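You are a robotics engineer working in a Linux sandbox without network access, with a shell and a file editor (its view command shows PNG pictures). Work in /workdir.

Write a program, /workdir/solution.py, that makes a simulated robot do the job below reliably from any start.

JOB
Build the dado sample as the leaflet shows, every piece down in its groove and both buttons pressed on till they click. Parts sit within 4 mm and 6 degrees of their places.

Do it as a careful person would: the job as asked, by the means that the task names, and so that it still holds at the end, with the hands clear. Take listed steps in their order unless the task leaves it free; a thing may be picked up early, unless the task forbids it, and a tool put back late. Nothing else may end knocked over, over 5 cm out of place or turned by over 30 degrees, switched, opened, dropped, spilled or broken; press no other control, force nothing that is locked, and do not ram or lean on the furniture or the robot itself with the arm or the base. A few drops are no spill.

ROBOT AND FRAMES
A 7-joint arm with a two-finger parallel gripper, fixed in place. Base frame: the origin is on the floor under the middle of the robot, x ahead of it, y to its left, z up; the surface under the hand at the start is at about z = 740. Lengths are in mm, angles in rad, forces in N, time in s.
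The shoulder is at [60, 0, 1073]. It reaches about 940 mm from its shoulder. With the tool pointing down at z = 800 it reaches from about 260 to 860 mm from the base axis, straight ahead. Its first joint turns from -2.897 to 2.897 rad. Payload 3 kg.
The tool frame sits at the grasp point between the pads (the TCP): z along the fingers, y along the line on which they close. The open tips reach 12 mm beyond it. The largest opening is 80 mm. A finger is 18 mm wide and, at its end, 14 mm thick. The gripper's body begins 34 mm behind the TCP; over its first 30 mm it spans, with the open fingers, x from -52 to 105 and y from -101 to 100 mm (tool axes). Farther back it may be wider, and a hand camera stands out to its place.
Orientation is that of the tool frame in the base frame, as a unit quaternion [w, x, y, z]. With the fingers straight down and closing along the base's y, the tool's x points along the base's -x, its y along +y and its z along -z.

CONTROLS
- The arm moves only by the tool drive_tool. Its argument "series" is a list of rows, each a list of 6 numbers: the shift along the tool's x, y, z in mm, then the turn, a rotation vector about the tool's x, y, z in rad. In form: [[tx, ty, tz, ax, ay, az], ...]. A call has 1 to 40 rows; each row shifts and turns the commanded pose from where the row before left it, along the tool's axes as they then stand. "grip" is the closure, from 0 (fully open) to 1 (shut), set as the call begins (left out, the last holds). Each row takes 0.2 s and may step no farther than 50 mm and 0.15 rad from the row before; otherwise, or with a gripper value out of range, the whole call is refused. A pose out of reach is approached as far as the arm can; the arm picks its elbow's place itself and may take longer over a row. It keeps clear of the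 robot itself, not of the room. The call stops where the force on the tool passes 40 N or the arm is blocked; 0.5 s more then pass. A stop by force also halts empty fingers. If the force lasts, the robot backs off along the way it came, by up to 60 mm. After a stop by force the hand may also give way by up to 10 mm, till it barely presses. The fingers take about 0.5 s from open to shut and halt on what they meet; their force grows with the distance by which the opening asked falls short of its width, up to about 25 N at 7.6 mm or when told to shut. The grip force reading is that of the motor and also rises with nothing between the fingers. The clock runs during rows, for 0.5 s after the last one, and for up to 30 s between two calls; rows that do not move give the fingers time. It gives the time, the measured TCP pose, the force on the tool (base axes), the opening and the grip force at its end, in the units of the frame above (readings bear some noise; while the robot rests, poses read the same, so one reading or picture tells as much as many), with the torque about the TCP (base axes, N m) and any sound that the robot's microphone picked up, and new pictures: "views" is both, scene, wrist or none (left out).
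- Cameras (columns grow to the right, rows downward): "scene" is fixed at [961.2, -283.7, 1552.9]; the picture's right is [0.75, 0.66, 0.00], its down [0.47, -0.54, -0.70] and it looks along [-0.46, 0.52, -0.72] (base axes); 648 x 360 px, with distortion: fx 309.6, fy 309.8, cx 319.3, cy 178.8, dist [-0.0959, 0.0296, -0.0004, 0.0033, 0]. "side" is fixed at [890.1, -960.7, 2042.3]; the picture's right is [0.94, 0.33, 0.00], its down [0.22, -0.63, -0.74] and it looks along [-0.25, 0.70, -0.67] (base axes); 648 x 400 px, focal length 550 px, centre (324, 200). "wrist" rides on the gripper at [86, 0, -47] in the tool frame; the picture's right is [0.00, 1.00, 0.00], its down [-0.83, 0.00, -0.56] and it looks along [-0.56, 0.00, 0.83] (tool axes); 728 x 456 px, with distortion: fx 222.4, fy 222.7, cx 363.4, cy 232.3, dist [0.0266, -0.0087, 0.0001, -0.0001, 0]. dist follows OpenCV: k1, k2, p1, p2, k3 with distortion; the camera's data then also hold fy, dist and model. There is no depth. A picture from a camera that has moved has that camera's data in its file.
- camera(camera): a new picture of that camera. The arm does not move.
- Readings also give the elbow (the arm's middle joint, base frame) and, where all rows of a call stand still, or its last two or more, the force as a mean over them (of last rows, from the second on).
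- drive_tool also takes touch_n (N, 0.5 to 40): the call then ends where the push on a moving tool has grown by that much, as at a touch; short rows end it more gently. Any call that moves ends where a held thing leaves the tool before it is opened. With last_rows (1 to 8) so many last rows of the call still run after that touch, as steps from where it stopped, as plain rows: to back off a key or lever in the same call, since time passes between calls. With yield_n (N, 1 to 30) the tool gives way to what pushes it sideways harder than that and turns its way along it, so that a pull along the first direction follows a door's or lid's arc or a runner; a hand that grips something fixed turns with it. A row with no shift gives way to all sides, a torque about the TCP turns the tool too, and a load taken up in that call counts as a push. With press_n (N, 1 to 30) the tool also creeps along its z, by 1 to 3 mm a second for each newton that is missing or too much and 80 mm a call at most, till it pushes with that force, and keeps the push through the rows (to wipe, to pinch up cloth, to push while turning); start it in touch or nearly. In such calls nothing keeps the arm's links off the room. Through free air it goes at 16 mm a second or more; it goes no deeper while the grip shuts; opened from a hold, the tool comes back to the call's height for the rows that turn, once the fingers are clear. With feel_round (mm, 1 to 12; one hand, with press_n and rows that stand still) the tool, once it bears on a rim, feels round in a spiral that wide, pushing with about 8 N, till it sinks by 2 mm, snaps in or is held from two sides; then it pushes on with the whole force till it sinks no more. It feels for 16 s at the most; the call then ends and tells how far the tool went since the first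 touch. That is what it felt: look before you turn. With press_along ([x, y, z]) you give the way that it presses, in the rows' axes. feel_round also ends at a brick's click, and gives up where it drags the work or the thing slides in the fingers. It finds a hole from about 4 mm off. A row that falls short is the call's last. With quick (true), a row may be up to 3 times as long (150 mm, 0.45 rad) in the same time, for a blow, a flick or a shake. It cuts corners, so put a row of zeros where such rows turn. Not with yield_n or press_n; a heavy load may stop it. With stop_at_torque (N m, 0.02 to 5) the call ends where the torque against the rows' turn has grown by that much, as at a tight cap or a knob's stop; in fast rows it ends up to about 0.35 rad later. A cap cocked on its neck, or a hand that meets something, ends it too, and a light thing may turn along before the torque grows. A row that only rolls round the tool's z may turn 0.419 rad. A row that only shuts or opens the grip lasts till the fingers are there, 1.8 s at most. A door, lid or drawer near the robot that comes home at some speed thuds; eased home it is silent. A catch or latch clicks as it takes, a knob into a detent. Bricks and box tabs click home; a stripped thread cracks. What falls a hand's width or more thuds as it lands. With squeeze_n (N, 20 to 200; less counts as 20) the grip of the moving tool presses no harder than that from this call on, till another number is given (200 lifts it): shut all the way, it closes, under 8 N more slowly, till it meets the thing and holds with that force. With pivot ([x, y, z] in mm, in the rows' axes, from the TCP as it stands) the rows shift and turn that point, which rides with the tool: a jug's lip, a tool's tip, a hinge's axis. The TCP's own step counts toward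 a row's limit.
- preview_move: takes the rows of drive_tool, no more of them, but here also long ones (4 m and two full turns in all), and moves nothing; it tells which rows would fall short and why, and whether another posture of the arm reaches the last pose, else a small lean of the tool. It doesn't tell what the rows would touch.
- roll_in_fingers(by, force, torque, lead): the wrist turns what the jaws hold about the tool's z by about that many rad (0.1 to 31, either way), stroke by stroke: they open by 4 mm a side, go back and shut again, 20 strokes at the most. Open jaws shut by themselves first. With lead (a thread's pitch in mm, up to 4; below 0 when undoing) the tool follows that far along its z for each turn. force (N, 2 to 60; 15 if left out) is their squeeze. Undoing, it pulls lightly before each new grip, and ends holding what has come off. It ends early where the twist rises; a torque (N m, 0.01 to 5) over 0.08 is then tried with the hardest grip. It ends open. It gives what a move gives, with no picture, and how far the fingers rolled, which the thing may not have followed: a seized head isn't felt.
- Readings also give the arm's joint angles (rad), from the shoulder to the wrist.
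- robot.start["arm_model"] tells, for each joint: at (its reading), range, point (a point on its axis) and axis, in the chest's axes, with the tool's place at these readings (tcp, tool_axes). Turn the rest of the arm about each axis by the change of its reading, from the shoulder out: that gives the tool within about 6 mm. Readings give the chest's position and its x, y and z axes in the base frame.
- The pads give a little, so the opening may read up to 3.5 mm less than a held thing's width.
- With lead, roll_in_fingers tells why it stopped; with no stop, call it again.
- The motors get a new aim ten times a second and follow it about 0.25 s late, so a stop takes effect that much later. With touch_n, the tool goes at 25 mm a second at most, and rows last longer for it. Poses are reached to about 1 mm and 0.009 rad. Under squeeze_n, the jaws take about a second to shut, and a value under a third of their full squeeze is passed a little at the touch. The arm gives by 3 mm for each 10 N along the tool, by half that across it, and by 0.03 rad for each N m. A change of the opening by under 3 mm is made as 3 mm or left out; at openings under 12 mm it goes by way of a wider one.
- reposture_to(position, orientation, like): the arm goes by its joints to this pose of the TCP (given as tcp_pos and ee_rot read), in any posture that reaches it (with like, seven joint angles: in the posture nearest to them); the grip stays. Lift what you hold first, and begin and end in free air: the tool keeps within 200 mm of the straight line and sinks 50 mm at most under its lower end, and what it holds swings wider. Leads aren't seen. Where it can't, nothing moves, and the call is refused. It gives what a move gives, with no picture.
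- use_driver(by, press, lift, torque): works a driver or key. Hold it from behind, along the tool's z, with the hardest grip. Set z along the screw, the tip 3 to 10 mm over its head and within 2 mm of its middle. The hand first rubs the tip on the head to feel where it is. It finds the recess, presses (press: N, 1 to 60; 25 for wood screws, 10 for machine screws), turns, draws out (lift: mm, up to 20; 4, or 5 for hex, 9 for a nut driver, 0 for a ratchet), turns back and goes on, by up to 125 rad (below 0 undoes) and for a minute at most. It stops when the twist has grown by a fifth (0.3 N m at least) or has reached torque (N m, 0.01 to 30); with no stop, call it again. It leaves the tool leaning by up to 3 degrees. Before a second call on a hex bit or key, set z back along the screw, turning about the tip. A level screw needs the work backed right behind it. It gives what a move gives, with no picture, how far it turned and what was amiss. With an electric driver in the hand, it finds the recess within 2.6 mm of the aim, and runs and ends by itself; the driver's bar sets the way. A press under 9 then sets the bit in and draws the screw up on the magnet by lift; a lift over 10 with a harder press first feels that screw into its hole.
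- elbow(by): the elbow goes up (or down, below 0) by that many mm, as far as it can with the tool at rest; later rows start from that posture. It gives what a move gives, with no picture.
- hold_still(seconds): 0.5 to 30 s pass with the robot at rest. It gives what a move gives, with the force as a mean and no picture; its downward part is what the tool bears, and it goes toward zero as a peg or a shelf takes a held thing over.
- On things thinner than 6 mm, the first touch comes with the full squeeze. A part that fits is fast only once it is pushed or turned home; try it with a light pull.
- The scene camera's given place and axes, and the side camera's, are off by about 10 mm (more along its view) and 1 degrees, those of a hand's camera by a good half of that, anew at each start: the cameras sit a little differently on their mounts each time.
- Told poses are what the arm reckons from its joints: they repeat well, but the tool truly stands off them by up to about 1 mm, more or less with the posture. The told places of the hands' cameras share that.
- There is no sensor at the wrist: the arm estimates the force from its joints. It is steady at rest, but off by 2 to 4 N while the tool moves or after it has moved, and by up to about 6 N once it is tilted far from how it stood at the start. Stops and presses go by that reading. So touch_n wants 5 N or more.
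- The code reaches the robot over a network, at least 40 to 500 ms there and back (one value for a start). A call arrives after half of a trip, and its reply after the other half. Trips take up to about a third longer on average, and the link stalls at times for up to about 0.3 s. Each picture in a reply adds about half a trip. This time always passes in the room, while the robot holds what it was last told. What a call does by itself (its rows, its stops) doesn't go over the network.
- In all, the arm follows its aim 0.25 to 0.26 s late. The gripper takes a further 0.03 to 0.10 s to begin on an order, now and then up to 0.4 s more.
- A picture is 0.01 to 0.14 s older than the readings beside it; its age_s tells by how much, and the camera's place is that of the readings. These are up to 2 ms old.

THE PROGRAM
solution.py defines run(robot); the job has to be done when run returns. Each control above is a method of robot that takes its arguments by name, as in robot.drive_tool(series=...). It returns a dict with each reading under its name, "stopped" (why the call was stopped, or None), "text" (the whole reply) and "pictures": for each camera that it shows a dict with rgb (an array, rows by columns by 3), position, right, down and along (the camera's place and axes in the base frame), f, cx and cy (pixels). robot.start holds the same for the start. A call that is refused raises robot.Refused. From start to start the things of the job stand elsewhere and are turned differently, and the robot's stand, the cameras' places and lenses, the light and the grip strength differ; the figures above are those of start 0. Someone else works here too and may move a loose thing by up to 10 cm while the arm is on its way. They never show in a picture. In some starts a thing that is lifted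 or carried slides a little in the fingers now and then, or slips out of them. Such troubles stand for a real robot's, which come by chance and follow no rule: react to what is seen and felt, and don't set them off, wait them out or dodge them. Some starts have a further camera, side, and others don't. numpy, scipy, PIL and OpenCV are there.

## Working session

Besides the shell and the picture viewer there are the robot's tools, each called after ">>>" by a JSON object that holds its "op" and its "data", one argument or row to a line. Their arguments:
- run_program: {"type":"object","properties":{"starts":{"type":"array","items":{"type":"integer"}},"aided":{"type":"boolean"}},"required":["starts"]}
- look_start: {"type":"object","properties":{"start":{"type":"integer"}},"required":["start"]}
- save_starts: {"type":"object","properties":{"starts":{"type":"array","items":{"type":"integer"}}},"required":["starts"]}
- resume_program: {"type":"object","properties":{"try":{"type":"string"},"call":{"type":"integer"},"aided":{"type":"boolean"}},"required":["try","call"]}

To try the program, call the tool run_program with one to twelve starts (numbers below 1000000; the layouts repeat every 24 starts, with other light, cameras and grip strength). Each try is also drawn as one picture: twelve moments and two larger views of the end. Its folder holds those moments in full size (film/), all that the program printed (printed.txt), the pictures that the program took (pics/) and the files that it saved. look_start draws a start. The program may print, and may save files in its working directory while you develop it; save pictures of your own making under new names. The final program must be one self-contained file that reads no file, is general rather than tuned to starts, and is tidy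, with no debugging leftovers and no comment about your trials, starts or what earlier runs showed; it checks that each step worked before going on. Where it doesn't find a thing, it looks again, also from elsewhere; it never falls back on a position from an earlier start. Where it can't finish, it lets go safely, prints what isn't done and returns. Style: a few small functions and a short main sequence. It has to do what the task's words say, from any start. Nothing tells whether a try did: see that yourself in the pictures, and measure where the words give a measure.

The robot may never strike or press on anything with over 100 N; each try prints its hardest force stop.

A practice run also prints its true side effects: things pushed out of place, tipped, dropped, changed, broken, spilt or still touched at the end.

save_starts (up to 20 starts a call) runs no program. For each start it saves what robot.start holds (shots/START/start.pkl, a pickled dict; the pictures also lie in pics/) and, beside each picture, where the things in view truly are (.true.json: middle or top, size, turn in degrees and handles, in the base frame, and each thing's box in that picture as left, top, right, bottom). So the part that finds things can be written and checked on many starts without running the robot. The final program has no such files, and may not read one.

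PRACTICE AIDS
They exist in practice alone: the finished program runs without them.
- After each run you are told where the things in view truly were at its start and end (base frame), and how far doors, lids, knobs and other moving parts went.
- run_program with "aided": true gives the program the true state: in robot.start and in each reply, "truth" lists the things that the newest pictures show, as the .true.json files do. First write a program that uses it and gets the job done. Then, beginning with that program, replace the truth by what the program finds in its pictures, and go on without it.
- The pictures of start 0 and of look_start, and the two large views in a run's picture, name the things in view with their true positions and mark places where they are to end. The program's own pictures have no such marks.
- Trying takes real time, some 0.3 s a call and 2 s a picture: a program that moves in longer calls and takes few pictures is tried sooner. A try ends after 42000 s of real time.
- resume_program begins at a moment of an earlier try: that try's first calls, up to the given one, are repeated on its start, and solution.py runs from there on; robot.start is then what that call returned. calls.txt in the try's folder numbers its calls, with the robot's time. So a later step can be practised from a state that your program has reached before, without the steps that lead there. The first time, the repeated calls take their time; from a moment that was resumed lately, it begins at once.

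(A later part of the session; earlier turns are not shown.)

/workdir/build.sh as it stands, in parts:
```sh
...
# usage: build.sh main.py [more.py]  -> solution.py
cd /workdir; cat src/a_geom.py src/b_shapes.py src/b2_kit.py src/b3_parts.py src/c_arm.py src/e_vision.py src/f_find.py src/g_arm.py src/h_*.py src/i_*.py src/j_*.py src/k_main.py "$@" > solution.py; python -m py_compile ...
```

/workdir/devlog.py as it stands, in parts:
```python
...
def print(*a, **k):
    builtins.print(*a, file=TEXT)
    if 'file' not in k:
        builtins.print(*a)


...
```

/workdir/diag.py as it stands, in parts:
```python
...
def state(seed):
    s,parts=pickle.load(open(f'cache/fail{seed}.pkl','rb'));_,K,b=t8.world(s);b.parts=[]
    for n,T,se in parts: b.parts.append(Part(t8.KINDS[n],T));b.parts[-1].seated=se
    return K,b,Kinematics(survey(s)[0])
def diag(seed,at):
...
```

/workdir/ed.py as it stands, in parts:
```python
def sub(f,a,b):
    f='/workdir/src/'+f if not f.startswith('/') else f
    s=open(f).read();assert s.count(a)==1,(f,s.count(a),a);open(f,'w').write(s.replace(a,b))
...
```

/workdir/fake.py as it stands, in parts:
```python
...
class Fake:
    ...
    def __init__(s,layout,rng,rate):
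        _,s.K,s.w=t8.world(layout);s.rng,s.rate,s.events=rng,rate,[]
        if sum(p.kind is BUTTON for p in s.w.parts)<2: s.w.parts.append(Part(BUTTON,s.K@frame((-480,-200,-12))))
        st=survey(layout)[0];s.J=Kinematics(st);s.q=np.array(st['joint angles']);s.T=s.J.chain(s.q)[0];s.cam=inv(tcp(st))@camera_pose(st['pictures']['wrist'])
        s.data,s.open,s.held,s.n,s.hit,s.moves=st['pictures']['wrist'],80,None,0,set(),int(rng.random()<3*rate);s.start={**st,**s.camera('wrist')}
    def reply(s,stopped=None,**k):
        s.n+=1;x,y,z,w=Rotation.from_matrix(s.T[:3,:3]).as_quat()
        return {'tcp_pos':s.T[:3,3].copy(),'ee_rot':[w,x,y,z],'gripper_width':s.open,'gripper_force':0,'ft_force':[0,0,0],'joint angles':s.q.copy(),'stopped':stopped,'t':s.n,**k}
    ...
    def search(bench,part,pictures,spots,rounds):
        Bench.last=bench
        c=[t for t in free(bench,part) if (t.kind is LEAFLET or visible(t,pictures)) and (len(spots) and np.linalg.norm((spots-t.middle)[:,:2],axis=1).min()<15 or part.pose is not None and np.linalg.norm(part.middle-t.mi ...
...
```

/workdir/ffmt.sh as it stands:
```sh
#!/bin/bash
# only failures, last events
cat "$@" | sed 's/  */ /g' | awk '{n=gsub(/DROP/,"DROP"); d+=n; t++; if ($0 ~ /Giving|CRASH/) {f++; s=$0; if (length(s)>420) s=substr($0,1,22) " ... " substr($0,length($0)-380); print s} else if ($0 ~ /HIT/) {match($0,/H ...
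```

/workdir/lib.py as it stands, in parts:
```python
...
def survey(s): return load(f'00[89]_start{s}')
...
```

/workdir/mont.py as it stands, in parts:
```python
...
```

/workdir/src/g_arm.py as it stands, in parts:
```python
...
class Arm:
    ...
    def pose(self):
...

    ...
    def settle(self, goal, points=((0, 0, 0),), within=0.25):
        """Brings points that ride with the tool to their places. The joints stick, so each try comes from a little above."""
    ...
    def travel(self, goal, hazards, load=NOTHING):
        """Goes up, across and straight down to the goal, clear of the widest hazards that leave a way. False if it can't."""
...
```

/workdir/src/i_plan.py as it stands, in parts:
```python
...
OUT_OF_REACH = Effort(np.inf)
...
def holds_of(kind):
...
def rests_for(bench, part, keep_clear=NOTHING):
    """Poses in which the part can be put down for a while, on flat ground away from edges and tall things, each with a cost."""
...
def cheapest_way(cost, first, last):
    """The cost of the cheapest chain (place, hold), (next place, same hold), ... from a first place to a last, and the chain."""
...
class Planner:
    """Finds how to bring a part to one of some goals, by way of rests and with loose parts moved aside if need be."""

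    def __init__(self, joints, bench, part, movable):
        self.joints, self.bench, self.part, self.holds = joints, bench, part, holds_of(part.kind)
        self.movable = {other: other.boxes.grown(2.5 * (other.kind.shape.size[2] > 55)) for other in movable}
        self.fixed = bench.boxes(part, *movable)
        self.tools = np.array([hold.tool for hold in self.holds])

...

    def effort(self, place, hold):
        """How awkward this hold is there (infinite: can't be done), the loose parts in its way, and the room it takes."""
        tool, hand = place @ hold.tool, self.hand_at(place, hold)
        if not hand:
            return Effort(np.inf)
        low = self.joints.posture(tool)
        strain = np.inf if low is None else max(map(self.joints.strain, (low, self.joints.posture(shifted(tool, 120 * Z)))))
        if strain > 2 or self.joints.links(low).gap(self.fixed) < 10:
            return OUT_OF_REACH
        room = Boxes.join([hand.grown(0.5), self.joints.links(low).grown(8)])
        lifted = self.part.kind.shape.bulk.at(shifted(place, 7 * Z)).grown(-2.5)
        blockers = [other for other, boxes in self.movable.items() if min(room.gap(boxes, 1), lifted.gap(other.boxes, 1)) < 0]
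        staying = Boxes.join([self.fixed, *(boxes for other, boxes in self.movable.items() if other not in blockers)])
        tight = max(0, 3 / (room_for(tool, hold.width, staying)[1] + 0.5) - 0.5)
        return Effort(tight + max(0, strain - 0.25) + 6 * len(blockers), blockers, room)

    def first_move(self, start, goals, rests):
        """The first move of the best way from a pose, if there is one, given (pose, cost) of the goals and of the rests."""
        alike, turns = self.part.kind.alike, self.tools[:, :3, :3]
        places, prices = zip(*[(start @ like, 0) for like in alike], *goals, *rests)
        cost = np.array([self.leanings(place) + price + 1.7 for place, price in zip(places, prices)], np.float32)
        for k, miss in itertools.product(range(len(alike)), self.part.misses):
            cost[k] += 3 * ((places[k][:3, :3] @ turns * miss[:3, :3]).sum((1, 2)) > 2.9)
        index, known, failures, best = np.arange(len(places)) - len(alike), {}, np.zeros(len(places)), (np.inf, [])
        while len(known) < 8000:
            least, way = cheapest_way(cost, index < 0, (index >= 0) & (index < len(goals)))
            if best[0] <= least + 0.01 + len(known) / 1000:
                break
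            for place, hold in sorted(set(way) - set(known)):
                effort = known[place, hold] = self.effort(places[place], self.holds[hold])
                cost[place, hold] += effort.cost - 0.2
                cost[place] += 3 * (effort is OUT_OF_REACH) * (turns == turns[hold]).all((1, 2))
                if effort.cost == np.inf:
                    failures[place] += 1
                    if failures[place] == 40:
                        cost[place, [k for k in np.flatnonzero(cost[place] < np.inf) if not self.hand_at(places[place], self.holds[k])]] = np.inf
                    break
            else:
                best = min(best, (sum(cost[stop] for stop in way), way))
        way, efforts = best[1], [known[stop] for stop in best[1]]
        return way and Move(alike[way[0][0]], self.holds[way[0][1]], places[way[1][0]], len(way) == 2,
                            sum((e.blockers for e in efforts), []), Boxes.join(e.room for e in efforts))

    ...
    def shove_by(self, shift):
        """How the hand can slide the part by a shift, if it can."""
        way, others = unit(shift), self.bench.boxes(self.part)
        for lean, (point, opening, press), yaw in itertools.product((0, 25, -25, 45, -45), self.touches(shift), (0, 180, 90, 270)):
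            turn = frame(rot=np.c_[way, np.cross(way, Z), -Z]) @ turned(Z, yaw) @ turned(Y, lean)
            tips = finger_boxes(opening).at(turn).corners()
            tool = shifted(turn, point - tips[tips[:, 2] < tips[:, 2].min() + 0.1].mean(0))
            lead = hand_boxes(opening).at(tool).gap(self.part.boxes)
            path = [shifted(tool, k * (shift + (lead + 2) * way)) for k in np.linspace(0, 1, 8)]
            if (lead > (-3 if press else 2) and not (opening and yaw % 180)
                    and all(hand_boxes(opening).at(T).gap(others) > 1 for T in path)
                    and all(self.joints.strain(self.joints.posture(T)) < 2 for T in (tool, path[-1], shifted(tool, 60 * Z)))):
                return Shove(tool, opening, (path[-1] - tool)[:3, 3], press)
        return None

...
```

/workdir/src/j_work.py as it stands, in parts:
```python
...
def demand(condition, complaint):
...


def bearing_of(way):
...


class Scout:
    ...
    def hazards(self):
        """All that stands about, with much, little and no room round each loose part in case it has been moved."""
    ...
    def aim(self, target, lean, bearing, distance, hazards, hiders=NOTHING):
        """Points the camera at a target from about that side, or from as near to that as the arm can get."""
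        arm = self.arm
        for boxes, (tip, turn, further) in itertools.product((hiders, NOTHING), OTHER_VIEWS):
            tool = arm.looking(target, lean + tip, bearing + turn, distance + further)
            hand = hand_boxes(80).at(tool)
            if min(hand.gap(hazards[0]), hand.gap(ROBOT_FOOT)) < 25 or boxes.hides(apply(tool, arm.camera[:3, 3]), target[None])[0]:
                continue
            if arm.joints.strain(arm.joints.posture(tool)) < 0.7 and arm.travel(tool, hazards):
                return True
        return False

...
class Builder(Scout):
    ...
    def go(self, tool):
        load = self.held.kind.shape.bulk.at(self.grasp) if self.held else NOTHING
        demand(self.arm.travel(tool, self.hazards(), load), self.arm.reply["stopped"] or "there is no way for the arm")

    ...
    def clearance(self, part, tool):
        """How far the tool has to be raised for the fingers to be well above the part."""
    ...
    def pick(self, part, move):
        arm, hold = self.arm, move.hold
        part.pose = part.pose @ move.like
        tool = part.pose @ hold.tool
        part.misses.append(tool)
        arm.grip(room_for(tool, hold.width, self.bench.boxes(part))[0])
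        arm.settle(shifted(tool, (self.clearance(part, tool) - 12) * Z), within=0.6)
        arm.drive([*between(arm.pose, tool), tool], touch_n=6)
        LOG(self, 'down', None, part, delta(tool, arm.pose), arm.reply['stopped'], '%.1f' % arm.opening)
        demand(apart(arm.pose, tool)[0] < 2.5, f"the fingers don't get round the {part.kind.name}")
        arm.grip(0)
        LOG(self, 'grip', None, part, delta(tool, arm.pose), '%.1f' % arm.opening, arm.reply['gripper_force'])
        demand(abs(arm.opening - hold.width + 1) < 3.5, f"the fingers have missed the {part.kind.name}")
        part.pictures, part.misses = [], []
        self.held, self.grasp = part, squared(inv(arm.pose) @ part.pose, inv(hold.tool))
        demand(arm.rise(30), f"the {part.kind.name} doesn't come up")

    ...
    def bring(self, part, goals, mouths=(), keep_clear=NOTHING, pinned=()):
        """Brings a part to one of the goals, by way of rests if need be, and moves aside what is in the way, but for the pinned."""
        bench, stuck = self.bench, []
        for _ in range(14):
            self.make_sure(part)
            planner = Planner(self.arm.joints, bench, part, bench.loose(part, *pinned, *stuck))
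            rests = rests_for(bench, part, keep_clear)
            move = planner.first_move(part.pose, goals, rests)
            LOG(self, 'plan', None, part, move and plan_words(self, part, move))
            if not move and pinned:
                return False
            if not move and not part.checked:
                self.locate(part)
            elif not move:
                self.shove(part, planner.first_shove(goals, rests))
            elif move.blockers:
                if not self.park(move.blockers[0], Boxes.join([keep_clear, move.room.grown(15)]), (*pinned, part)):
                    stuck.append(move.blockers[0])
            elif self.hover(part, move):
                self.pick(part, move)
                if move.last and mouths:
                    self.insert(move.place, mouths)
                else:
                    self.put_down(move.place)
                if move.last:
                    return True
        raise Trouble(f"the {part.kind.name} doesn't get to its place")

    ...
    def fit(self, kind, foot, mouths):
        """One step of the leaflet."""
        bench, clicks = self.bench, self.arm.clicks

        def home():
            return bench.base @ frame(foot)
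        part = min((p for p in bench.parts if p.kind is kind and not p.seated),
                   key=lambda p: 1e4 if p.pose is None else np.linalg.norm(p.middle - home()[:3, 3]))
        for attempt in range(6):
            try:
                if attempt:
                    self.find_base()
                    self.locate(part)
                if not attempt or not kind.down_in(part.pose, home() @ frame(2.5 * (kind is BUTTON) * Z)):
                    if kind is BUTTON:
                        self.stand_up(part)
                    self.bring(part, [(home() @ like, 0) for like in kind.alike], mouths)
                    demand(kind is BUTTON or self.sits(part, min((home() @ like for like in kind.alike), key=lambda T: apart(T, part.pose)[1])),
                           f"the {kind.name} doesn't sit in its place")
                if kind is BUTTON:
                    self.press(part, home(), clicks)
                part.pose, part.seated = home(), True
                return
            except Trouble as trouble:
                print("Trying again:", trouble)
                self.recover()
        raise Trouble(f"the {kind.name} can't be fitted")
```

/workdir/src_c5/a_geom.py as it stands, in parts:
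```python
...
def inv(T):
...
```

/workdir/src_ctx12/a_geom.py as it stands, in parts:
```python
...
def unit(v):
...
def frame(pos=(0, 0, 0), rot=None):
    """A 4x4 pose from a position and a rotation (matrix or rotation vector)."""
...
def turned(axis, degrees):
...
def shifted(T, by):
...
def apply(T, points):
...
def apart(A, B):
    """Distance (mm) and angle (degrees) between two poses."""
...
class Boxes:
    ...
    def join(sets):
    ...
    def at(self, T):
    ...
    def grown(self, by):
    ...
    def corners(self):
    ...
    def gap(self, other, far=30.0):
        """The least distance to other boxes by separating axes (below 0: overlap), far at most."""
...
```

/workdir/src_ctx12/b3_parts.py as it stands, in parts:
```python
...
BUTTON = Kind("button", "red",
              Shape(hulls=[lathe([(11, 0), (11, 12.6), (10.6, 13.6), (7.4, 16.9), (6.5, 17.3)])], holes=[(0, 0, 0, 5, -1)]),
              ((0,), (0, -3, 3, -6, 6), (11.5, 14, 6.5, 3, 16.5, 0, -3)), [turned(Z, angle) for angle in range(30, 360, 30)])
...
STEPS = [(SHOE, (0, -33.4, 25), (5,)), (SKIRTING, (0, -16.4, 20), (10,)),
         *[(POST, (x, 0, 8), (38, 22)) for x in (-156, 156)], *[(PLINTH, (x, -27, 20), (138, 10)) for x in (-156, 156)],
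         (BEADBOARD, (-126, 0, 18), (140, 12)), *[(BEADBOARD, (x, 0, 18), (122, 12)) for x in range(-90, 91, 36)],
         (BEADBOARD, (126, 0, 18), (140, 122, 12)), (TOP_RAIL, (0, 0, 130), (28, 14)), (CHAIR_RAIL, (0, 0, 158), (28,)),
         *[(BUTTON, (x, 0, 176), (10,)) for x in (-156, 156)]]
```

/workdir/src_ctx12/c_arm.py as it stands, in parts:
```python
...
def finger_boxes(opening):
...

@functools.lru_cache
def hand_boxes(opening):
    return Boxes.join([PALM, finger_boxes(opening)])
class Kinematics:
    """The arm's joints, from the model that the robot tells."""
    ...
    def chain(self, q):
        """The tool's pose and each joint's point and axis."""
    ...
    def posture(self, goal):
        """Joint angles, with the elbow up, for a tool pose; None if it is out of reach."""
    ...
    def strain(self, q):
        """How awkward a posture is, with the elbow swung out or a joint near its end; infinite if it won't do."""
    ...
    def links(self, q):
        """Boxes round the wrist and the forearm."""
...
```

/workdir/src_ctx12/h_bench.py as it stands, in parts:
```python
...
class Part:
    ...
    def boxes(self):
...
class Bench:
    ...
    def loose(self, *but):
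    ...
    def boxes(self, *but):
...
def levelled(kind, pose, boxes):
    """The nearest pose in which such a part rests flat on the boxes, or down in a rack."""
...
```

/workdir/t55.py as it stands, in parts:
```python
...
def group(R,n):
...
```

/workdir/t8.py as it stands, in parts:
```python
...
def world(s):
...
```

```bash
cd /workdir && export OMP_NUM_THREADS=1; cat > t73.py <<'EOF'
import t8
from lib import *
_,K,b=t8.world(22);J=Kinematics(survey(22)[0])
T=J.chain(np.array([1.25,0.13,-0.16,2.48,-1.63,0.26,2.07]))[0]
for z in range(805,1060,20):
    q=J.posture(shifted(T,(z-T[2,3])*Z));print(z,q if q is None else q.round(2),'%.1f'%J.strain(q))
EOF
python t73.py; python - <<'EOF'
# how the real arm's joints move in long vertical rows with a leaning hand
import re,glob,numpy as np
for f in ['/workdir/runs/030_start15/calls.log','/workdir/runs/030_start20/calls.log']:
    L=[l for l in open(f).read().split('\n') if ' q ' in l];n=0
    for a,b in zip(L,L[1:]):
        qa,qb=(np.array(re.search(r' q (.*?) at',l).group(1).split(),float) for l in (a,b))
        if 'drive' in b and np.abs(qa-qb)[[2,4,6]].max()>.3 and n<5: n+=1;print(f[14:25],qa,'->',qb,b.split('{')[0].split('drive')[1])
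EOF
```

```text
805 [ 2.25  0.82 -1.07  2.56 -0.61 -0.4   1.55] 1.6
825 None inf
845 None inf
865 None inf
885 None inf
905 [ 1.26  0.1  -0.17  2.5  -1.57  0.26  2.  ] inf
925 [ 1.22  0.04 -0.12  2.52 -1.46  0.28  1.89] 0.6
945 [ 1.18 -0.02 -0.08  2.54 -1.35  0.29  1.77] 0.1
965 [ 1.16 -0.07 -0.06  2.56 -1.24  0.31  1.66] 0.1
985 [ 1.16 -0.12 -0.04  2.57 -1.13  0.33  1.55] 0.0
1005 [ 1.16 -0.17 -0.03  2.58 -1.03  0.35  1.45] 0.0
1025 [ 1.17 -0.22 -0.03  2.58 -0.93  0.39  1.36] 0.0
1045 [ 1.19 -0.26 -0.03  2.57 -0.85  0.43  1.29] 0.0
030_start15 [ 1.73  0.53 -0.33  2.08 -0.94  0.51  2.02] -> [ 1.7   0.16 -0.25  2.1  -0.77  0.8   1.72]  8 [-103.7   -0.4 -147.1] 
030_start15 [ 1.72  0.53 -0.33  2.09 -0.98  0.48  2.03] -> [ 1.68  0.16 -0.24  2.1  -0.79  0.78  1.71]  8 [-104.2    0.2 -146.8] 
030_start15 [ 1.24  0.36 -0.65  2.28 -1.38  0.02  1.79] -> [ 0.5   0.4   0.13  2.21 -1.78  0.25  2.05]  3 [23.9 -0.1 32.8] 
030_start15 [ 0.37  0.44  0.27  2.2  -1.84  0.31  2.08] -> [ 0.01  0.61  0.65  2.19 -1.98  0.51  2.07]  10 [18.8  0.  27. ] 
030_start15 [-0.01  0.53  0.67  2.22 -1.89  0.47  2.  ] -> [-0.17 -0.    0.84  2.38 -0.89  0.29  1.21]  8 [-102.8   -0.1 -147.8] 
030_start20 [ 1.2   0.23 -0.16  2.23 -0.94  0.14  1.18] -> [ 1.4   0.58 -0.42  2.   -1.7  -0.04  2.04]  36 [ 72.5  -0.2 102.5] 
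030_start20 [ 1.07  0.45 -0.07  2.09 -1.57  0.11  1.78] -> [ 0.95  0.22  0.1   2.22 -1.03  0.19  1.23]  5 [-57.8  -0.  -81.7] 
030_start20 [-0.02  0.32  0.01  2.34  1.02  0.74 -2.4 ] -> [-0.03 -0.07 -0.04  2.34  0.75  1.01 -2.03]  8 [-103.5   -0.1 -147.2] 
030_start20 [ 0.47  0.19  0.23  2.33  0.85  0.03 -0.96] -> [-0.1   0.72  0.87  2.21  0.99 -0.41 -1.39]  36 [ 72.4  -0.5 102.5] 
030_start20 [-0.02  0.57  0.8   2.23  1.07 -0.3  -1.37] -> [ 0.55  0.13  0.12  2.34  0.72  0.08 -0.82]  6 [-69.2   0.5 -98.1] 
```

```bash
cd /workdir && export OMP_NUM_THREADS=1; python - <<'EOF'
from ed import *
sub('i_plan.py','''    def effort(self, place, hold):
        """How awkward this hold is there (infinite: can't be done), the loose parts in its way, and the room it takes."""
''','''    def effort(self, place, hold, headroom=120):
        """How awkward this hold is there and above (infinite: can't be done), the loose parts in its way, and the room it takes."""
''')
sub('i_plan.py','''        low = self.joints.posture(tool)
        strain = np.inf if low is None else max(map(self.joints.strain, (low, self.joints.posture(shifted(tool, 120 * Z)))))
        if strain > 2 or self.joints.links(low).gap(self.fixed) < 10:
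            return OUT_OF_REACH
''','''        strain = 0
        for height in (headroom, 50, 0):
            low = self.joints.posture(shifted(tool, height * Z))
            strain = max(strain, self.joints.strain(low))
            if strain > 2 or self.joints.links(low).gap(self.fixed) < 10:
                return OUT_OF_REACH
''')
sub('i_plan.py','''    def __init__(self, joints, bench, part, movable):
        self.joints, self.bench, self.part, self.holds = joints, bench, part, holds_of(part.kind)
''','''    def __init__(self, joints, bench, part, movable, mouth=0):
        self.joints, self.bench, self.part, self.holds = joints, bench, part, holds_of(part.kind)
        self.headroom = max(120, mouth + 38)
''')
sub('i_plan.py','''self.effort(places[place], self.holds[hold])
''','''self.effort(places[place], self.holds[hold], self.headroom if last[place] else 120)
''')
sub('i_plan.py','''        while len(known) < 8000:
            least, way = cheapest_way(cost, index < 0, (index >= 0) & (index < len(goals)))
''','''        last = (index >= 0) & (index < len(goals))
        while len(known) < 8000:
            least, way = cheapest_way(cost, index < 0, last)
''')
sub('j_work.py','''bench.loose(part, *pinned, *stuck))''','''bench.loose(part, *pinned, *stuck), max(mouths, default=0))''')
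sub('j_work.py','''        demand(self.arm.travel(tool, self.hazards(), load), self.arm.reply["stopped"] or "there is no way for the arm")''','''        hazards = self.hazards() + [self.bench.boxes(self.held).grown(-10)]
        demand(self.arm.travel(tool, hazards, load), self.arm.reply["stopped"] or "there is no way for the arm")''')
EOF
grep -n "def grown" -A3 src/a_geom.py; sed -n '/def gap/,$p' src/a_geom.py
cat > diag2.py <<'EOF'
from diag import *
def d2(seed,at,step):
    K,b,J=state(seed);part=min(b.loose(),key=lambda p:np.linalg.norm(apply(inv(K),p.middle)[:2]-at))
    P=Planner(J,b,part,b.loose(part));others=b.boxes(part);goals=[(K@frame(STEPS[step][1])@l,0) for l in part.kind.alike];rests=rests_for(b,part)
    heading = bearing_of(part.pose[:3, np.abs(part.pose[2, :3]).argmin()]);out=[]
    for length, turn in itertools.product((20,50,110,170), range(0,360,45)):
        shift = length * turned(Z, heading + turn)[:3, 0]
        if not P.shove_by(shift): continue
        end = levelled(part.kind, shifted(part.pose, shift), others)
        free = min(part.boxes.at(frame(k * shift + 3 * Z)).gap(others) for k in np.linspace(0, 1, 12))
        out.append('(%d,%d) f%.0f e%.0f %s'%(*(shift@K[:3,:2]),free,part.kind.shape.bulk.at(end).gap(others),'WAY' if free>-8 and P.first_move(end,goals,rests) else '-'))
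    print(seed,at,'gap %.1f'%part.boxes.gap(others),' | '.join(out),flush=True)
for a in [(29,(169,57),3),(30,(-228,36),12),(33,(-205,-111),4),(36,(-93,68),7),(37,(-168,79),6),(49,(201,75),13)]: d2(*a)
EOF
python fake.py 0 8 22 | cut -c1-200 & python diag2.py; wait
```

```text
84:    def grown(self, by):
85-        return Boxes(self.c, self.R, self.h + by)
86-
87-    def corners(self):
    def gap(self, other, far=30.0):
        """The least distance to other boxes by separating axes (below 0: overlap), far at most."""
        spread = [np.einsum("bij,bj->bi", np.abs(s.R), s.h) for s in (self, other)]
        i, j = np.nonzero((np.abs(self.c[:, None] - other.c) - spread[0][:, None] - spread[1] < far).all(2))
        if not len(i):
            return far
        A, B = self.R[i].transpose(0, 2, 1), other.R[j].transpose(0, 2, 1)
        axes = np.concatenate([A, B, np.cross(A[:, :, None], B[:, None]).reshape(-1, 9, 3)], 1)
        size = np.linalg.norm(axes, axis=2)
        span = np.abs(axes @ (self.c[i] - other.c[j])[:, :, None])
        span -= np.abs(axes @ self.R[i]) @ self.h[i][:, :, None] + np.abs(axes @ other.R[j]) @ other.h[j][:, :, None]
        return min(far, np.where(size > 1e-3, span[:, :, 0] / np.maximum(size, 1e-3), -1e9).max(1).min())


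NOTHING = Boxes.of([])
29 (169, 57) gap -1.2 (-19,0) f1 e-9 - | (19,0) f2 e-15 WAY | (0,19) f2 e-10 - | (-49,0) f1 e-15 - | (49,0) f1 e-15 - | (-109,0) f-3 e-15 WAY | (-169,-1) f-4 e-15 -
30 (-228, 36) gap -0.9 (0,19) f-12 e-16 - | (-19,0) f-1 e-9 - | (19,0) f-13 e-8 - | (-49,2) f-1 e-12 - | (-109,5) f-3 e-12 -
33 (-205, -111) gap -0.0 (0,19) f3 e-0 -
36 (-93, 68) gap -0.2 (14,13) f1 e-11 - | (13,-14) f-7 e-8 - | (37,33) f1 e-11 - | (33,-37) f-15 e-15 -
37 (-168, 79) gap -0.1 (-19,-3) f2 e-12 - | (-49,-8) f1 e-12 - | (-108,-17) f-2 e-0 -
49 (201, 75) gap -0.7 (-4,-19) f-3 e-9 - | (10,-17) f-2 e-9 - | (19,-4) f-1 e-11 - | (-10,17) f2 e-11 - | (25,-42) f-9 e-10 - | (-25,42) f2 e-8 - | (56,-94) f-17 e-12 - | (-56,94) f2 e1 - | (87,-146) f-21 e-13 -
== 8 seated 18 calls 928 42s ~there is no way for the arm|+|+|+|+|+|Giving up, as the button can't be fitted|SHORT
== 22 seated 18 calls 758 32s OK
```

```bash
cd /workdir && export OMP_NUM_THREADS=1; python - <<'EOF'
from ed import *
sub('c_arm.py','''@functools.lru_cache
def hand_boxes''','''def tips_at(point, turn, opening):
    """The tool's pose, turned like this, that has the middle of the fingers' lowest face or edge at a point."""
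    tips = finger_boxes(opening).at(turn).corners()
    return shifted(turn, point - tips[tips[:, 2] < tips[:, 2].min() + 0.1].mean(0))


@functools.lru_cache
def hand_boxes''')
sub('i_plan.py','''            turn = frame(rot=np.c_[way, np.cross(way, Z), -Z]) @ turned(Z, yaw) @ turned(Y, lean)
            tips = finger_boxes(opening).at(turn).corners()
            tool = shifted(turn, point - tips[tips[:, 2] < tips[:, 2].min() + 0.1].mean(0))
''','''            tool = tips_at(point, frame(rot=np.c_[way, np.cross(way, Z), -Z]) @ turned(Z, yaw) @ turned(Y, lean), opening)
''')
sub('j_work.py','''        arm = self.arm
        top = home @ frame((0, 0, BUTTON.shape.size[2] + 12)) @ turned(X, 180)
        tool = min((top @ turned(Z, angle) for angle in range(0, 360, 90)), key=lambda T: apart(T, arm.pose)[1])
''','''        arm, top = self.arm, apply(home, BUTTON.shape.size[2] * Z)
        tools = [tips_at(top, turned(Z, bearing_of(home[:3, 0]) + yaw) @ turned(Y, 180 + lean), 0)
                 for yaw in range(0, 360, 90) for lean in (0, 12, -12, 24, -24)]
        tool = min(tools, key=lambda T: arm.joints.strain(arm.joints.posture(shifted(T, 45 * Z))) + 40 * T[2, 2] + apart(T, arm.pose)[1] / 200)
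''')
EOF
python fake.py 0 8 12 | cut -c1-200 & V=1 python fake.py 0.15 55 57 32 54 > o1.txt; wait; grep '^==' o1.txt | ./ffmt.sh
```

```text
== 8 seated 18 calls 785 41s OK
== 12 seated 18 calls 749 41s OK
== 55 seated 5 calls 9 ... 0.2]|+|DROP shoe [ 68. -174. 38.] up [-0. -0. 1.]|+|DROP plint [ 166. -224. 27.] up [-0. -1. -0.]|+|DROP top r [231. -74. 30.] up [ 0.1 -1. -0. ]|+|DROP plint [ 66. -126. 8.] up [-0. -1. 0.]|+|DROP plint [ 35. -181. 8.] up [ 0. -1. -0.]|+|DROP plint [ 86. -202. 19.] up [ 0.3 -0.9 0.2]|+|DROP top r [ 353. -113. 27.] up [-0. 1. -0.]|+|Giving up, as the plinth block can't be fitted
== 57 seated 6 calls 790 51s DROP plint [-421. -124. 8.] up [ 0. -1. 0.]|~|DROP post [ 160. -231. 36.] up [-1. 0. 0.]|+|DROP beadb [-114. -80. 27.] up [ 0.1 -1. 0.3]|+|DROP plint [162. -88. 22.] up [0. 0.9 0.4]|+|~there is no way to take the beadboard|+|+|+|+|+|Giving up, as the beadboard can't be fitted
== 32 seated 11 calls  ... ROP plint [ 216. -102. 26.] up [0. 1. 0.]|~|DROP beadb [-19. -79. 24.] up [0.5 0.9 0.1]|+|DROP top r [-391. 11. 35.] up [-0.2 -0. 1. ]|+|DROP beadb [ -88. -139. 6.] up [ 0. -1. 0.]|+|DROP beadb [-317. -84. 23.] up [0. 1. 0.]|+|DROP beadb [45. 78. 21.] up [ 0.1 -0.9 0.4]|+|SHORT|~there is no way to take the beadboard|+|+|+|+|+|+|+|+|+|Giving up, as the beadboard can't be fitted|+
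== 54 seated 15 calls  ... 8. 24.]|DROP beadb [-41. 59. 36.] up [ 0. 1. -0.]|~|DROP beadb [ 305. -132. 23.] up [ 0. -1. 0.]|+|DROP beadb [ -14. -101. 23.] up [ 0.2 -1. 0.2]|+|DROP beadb [ 99. -197. 6.] up [ 0. -1. -0.]|+|DROP chair [ -64. -211. 23.] up [-0. -1. 0.]|+|DROP chair [ 53. -91. 29.] up [0.1 0.3 1. ]|+|~the fingers don't get round the chair rail|+|+|+|Giving up, as the chair rail can't be fitted
4 runs 25 drops 4 failed
```

```bash
cd /workdir && export OMP_NUM_THREADS=1; python - <<'EOF'
from ed import *
sub('j_work.py','''        arm.settle(shifted(tool, (self.clearance(part, tool) - 12) * Z), within=0.6)
''','''        along_pads = unit(Z - tool[2, 1] * tool[:3, 1])
        arm.settle(shifted(tool, (self.clearance(part, tool) - 12) * along_pads), within=0.6)
''')
sub('j_work.py','for attempt in range(6):','for attempt in range(9):')
EOF
python - <<'EOF'
from diag2x import *
EOF
python - <<'EOF'
from diag import *
K,b,J=state(57)
for p in b.loose(): print(p.kind.name,apply(inv(K),p.middle).round(),p.pose[2,:3].round(1),end=' | ')
diag(57,(-114,-80))
EOF
V=1 python fake.py 0.15 54 | tail -1 | ./ffmt.sh; grep -B12 '^== 57' o1.txt | grep -v base | cut -c1-150 | head -8; awk '/^== 55/{f=1} f&&/plan/' o1.txt | head -40 | tail -14 | cut -c1-130
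```

```text
beadboard [-265. -200.   61.] [-0.  0.  1.] | beadboard [-265. -140.   61.] [-0.  0.  1.] | beadboard [-114.  -80.   27.] [ 0.1 -1.   0.3] | beadboard [-265.  -20.   61.] [-0.  0.  1.] | beadboard [ 265. -200.   61.] [-0.  0.  1.] | beadboard [ 265. -140.   61.] [-0.  0.  1.] | beadboard [-364. -124.   61.] [-0.  0.  1.] | beadboard [-324. -164.   61.] [-0. -0.  1.] | chair rail [  -0. -243.    9.] [ 0. -0.  1.] | top rail [  -0. -184.   14.] [ 0. -0.  1.] | button [ 363. -198.    9.] [0. 0. 1.] | button [-452. -171.   -3.] [0. 0. 1.] | 57 beadb [-114.  -80.   27.] long [-0.9  0.2  0.3] r 602 holds/clear/reach/ok [1130    0    0    0] shoves [(20, 90), (20, 135), (20, 225), (20, 270), (20, 315), (50, 90), (50, 135), (50, 225), (50, 270)]
54 HIT top r in rows
1 runs 6 drops  failed
locate beadboard 2.5 @(-114,-80,27) tilt 74 yaw 78 moved 0.0
plan beadboard []
locate beadboard 2.5 @(-114,-80,27) tilt 74 yaw 78 moved 0.0
plan beadboard []
locate beadboard 2.5 @(-114,-80,27) tilt 74 yaw 78 moved 0.0
plan beadboard []
== 57 seated 6 calls 790 51s DROP plint [-421. -124.    8.] up [ 0. -1.  0.]|~|DROP post [ 160. -231.   36.] up [-1.  0.  0.]|+|DROP beadb [-114.  -80
plan post lean 0/0 gap 12.0/12.0 at [  0.   0. 147.] w36 @(-156,0,97) tilt 0 yaw 0
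plan post lean -20/-20 gap 12.0/12.0 at [  0.  -1. 147.] w36 @(156,-0,97) tilt 0 yaw 0
plan plinth block lean -10/-10 gap 8.8/8.0 at [-1.  0. 55.] w16 VIA @(-116,-156,31) tilt 0 yaw 0 BLOCKED by bead
plan beadboard lean 0/0 gap 12.0/12.0 at [  0.   0. 115.] w40 @(-452,-148,50) tilt 0 yaw 90
plan plinth block lean -10/-10 gap 8.8/8.0 at [-1.  0. 55.] w16 VIA @(-116,-156,31) tilt 0 yaw 0
plan plinth block lean -35/-35 gap 10.2/2.1 at [ 0. -9. 54.] w31 @(-156,-27,51) tilt 0 yaw 0
plan plinth block lean -35/-35 gap 5.6/-15.2 at [ 0. -9. 54.] w31 @(156,-27,51) tilt 0 yaw 0 BLOCKED by bead
plan beadboard lean -20/-20 gap 11.0/12.0 at [ -3.   0. 115.] w12 @(-364,-140,61) tilt 0 yaw -60
plan plinth block lean -35/-35 gap 5.6/2.1 at [ 0. -9. 54.] w31 @(156,-27,51) tilt 0 yaw 0
plan plinth block lean -26/63 gap -36.4/2.5 at [  0. -10.  53.] w31 VIA @(-100,-148,31) tilt 0 yaw 30 BLOCKED by bead,bead
plan beadboard lean -0/-0 gap 12.0/6.2 at [  0.  -0. 115.] w40 @(-404,-204,61) tilt 0 yaw 60
plan plinth block lean -26/63 gap -36.4/2.5 at [  0. -10.  53.] w31 VIA @(-100,-148,31) tilt 0 yaw 30 BLOCKED by bead
plan beadboard lean -0/-0 gap 12.0/12.0 at [  0.  -0. 115.] w40 @(-540,-252,50) tilt 0 yaw 30
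plan plinth block lean -26/63 gap 3.6/6.1 at [  0. -10.  53.] w31 VIA @(-100,-148,31) tilt 0 yaw 90Traceback (most recent call last):
  File "<stdin>", line 1, in <module>
ModuleNotFoundError: No module named 'diag2x'
```

```bash
cd /workdir && ls && cat build.sh && wc -l src/*.py
```

```text
__pycache__
build.sh
cache
cache_old
devlog.py
diag.py
diag2.py
ed.py
f1.txt
f2.txt
fake.py
ffmt.sh
known.py
lib.py
mk0.py
mkres.py
mont.py
none.txt
o1.txt
o2.txt
old
p1.txt
p2.txt
pics
rec.py
resume.py
runs
sh.py
shots
solution.py
src
src_c5
src_ctx10
src_ctx12
src_ctx7
src_ctx8
src_ctx9
start0
t1.py
t10.py
t11.py
t12.py
t13.py
t14.py
t15.py
t16.py
t17.py
t18.py
t19.py
t2.py
t20.py
t21.py
t3.py
t30.py
t31.py
t32.py
t33.py
t34.py
t35.py
t4.py
t40.py
t41.py
t42.py
t43.py
t44.py
t45.py
t46.py
t47.py
t48.py
t49.py
t5.py
t50.py
t51.py
t52.py
t53.py
t54.py
t55.py
t56.py
t57.py
t58.py
t59.py
t6.py
t60.py
t61.py
t62.py
t63.py
t64.py
t65.py
t66.py
t67.py
t68.py
t69.py
t7.out
t7.py
t70.py
t71.py
t72.py
t73.py
t8.py
t9.py
tab.py
tdrag.py
tmain.py
tmain_full.py
tprobe.py
tx.py
ty.py
v
#!/bin/bash
# usage: build.sh main.py [more.py]  -> solution.py
cd /workdir; cat src/a_geom.py src/b_shapes.py src/b2_kit.py src/b3_parts.py src/c_arm.py src/e_vision.py src/f_find.py src/g_arm.py src/h_*.py src/i_*.py src/j_*.py src/k_main.py "$@" > solution.py; python -m py_compile solution.py
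   122 src/a_geom.py
    23 src/b2_kit.py
    90 src/b3_parts.py
    88 src/b_shapes.py
   102 src/c_arm.py
   179 src/e_vision.py
    29 src/f_find.py
   122 src/g_arm.py
   374 src/h_bench.py
   215 src/i_plan.py
   454 src/j_work.py
    16 src/k_main.py
  1814 total
```

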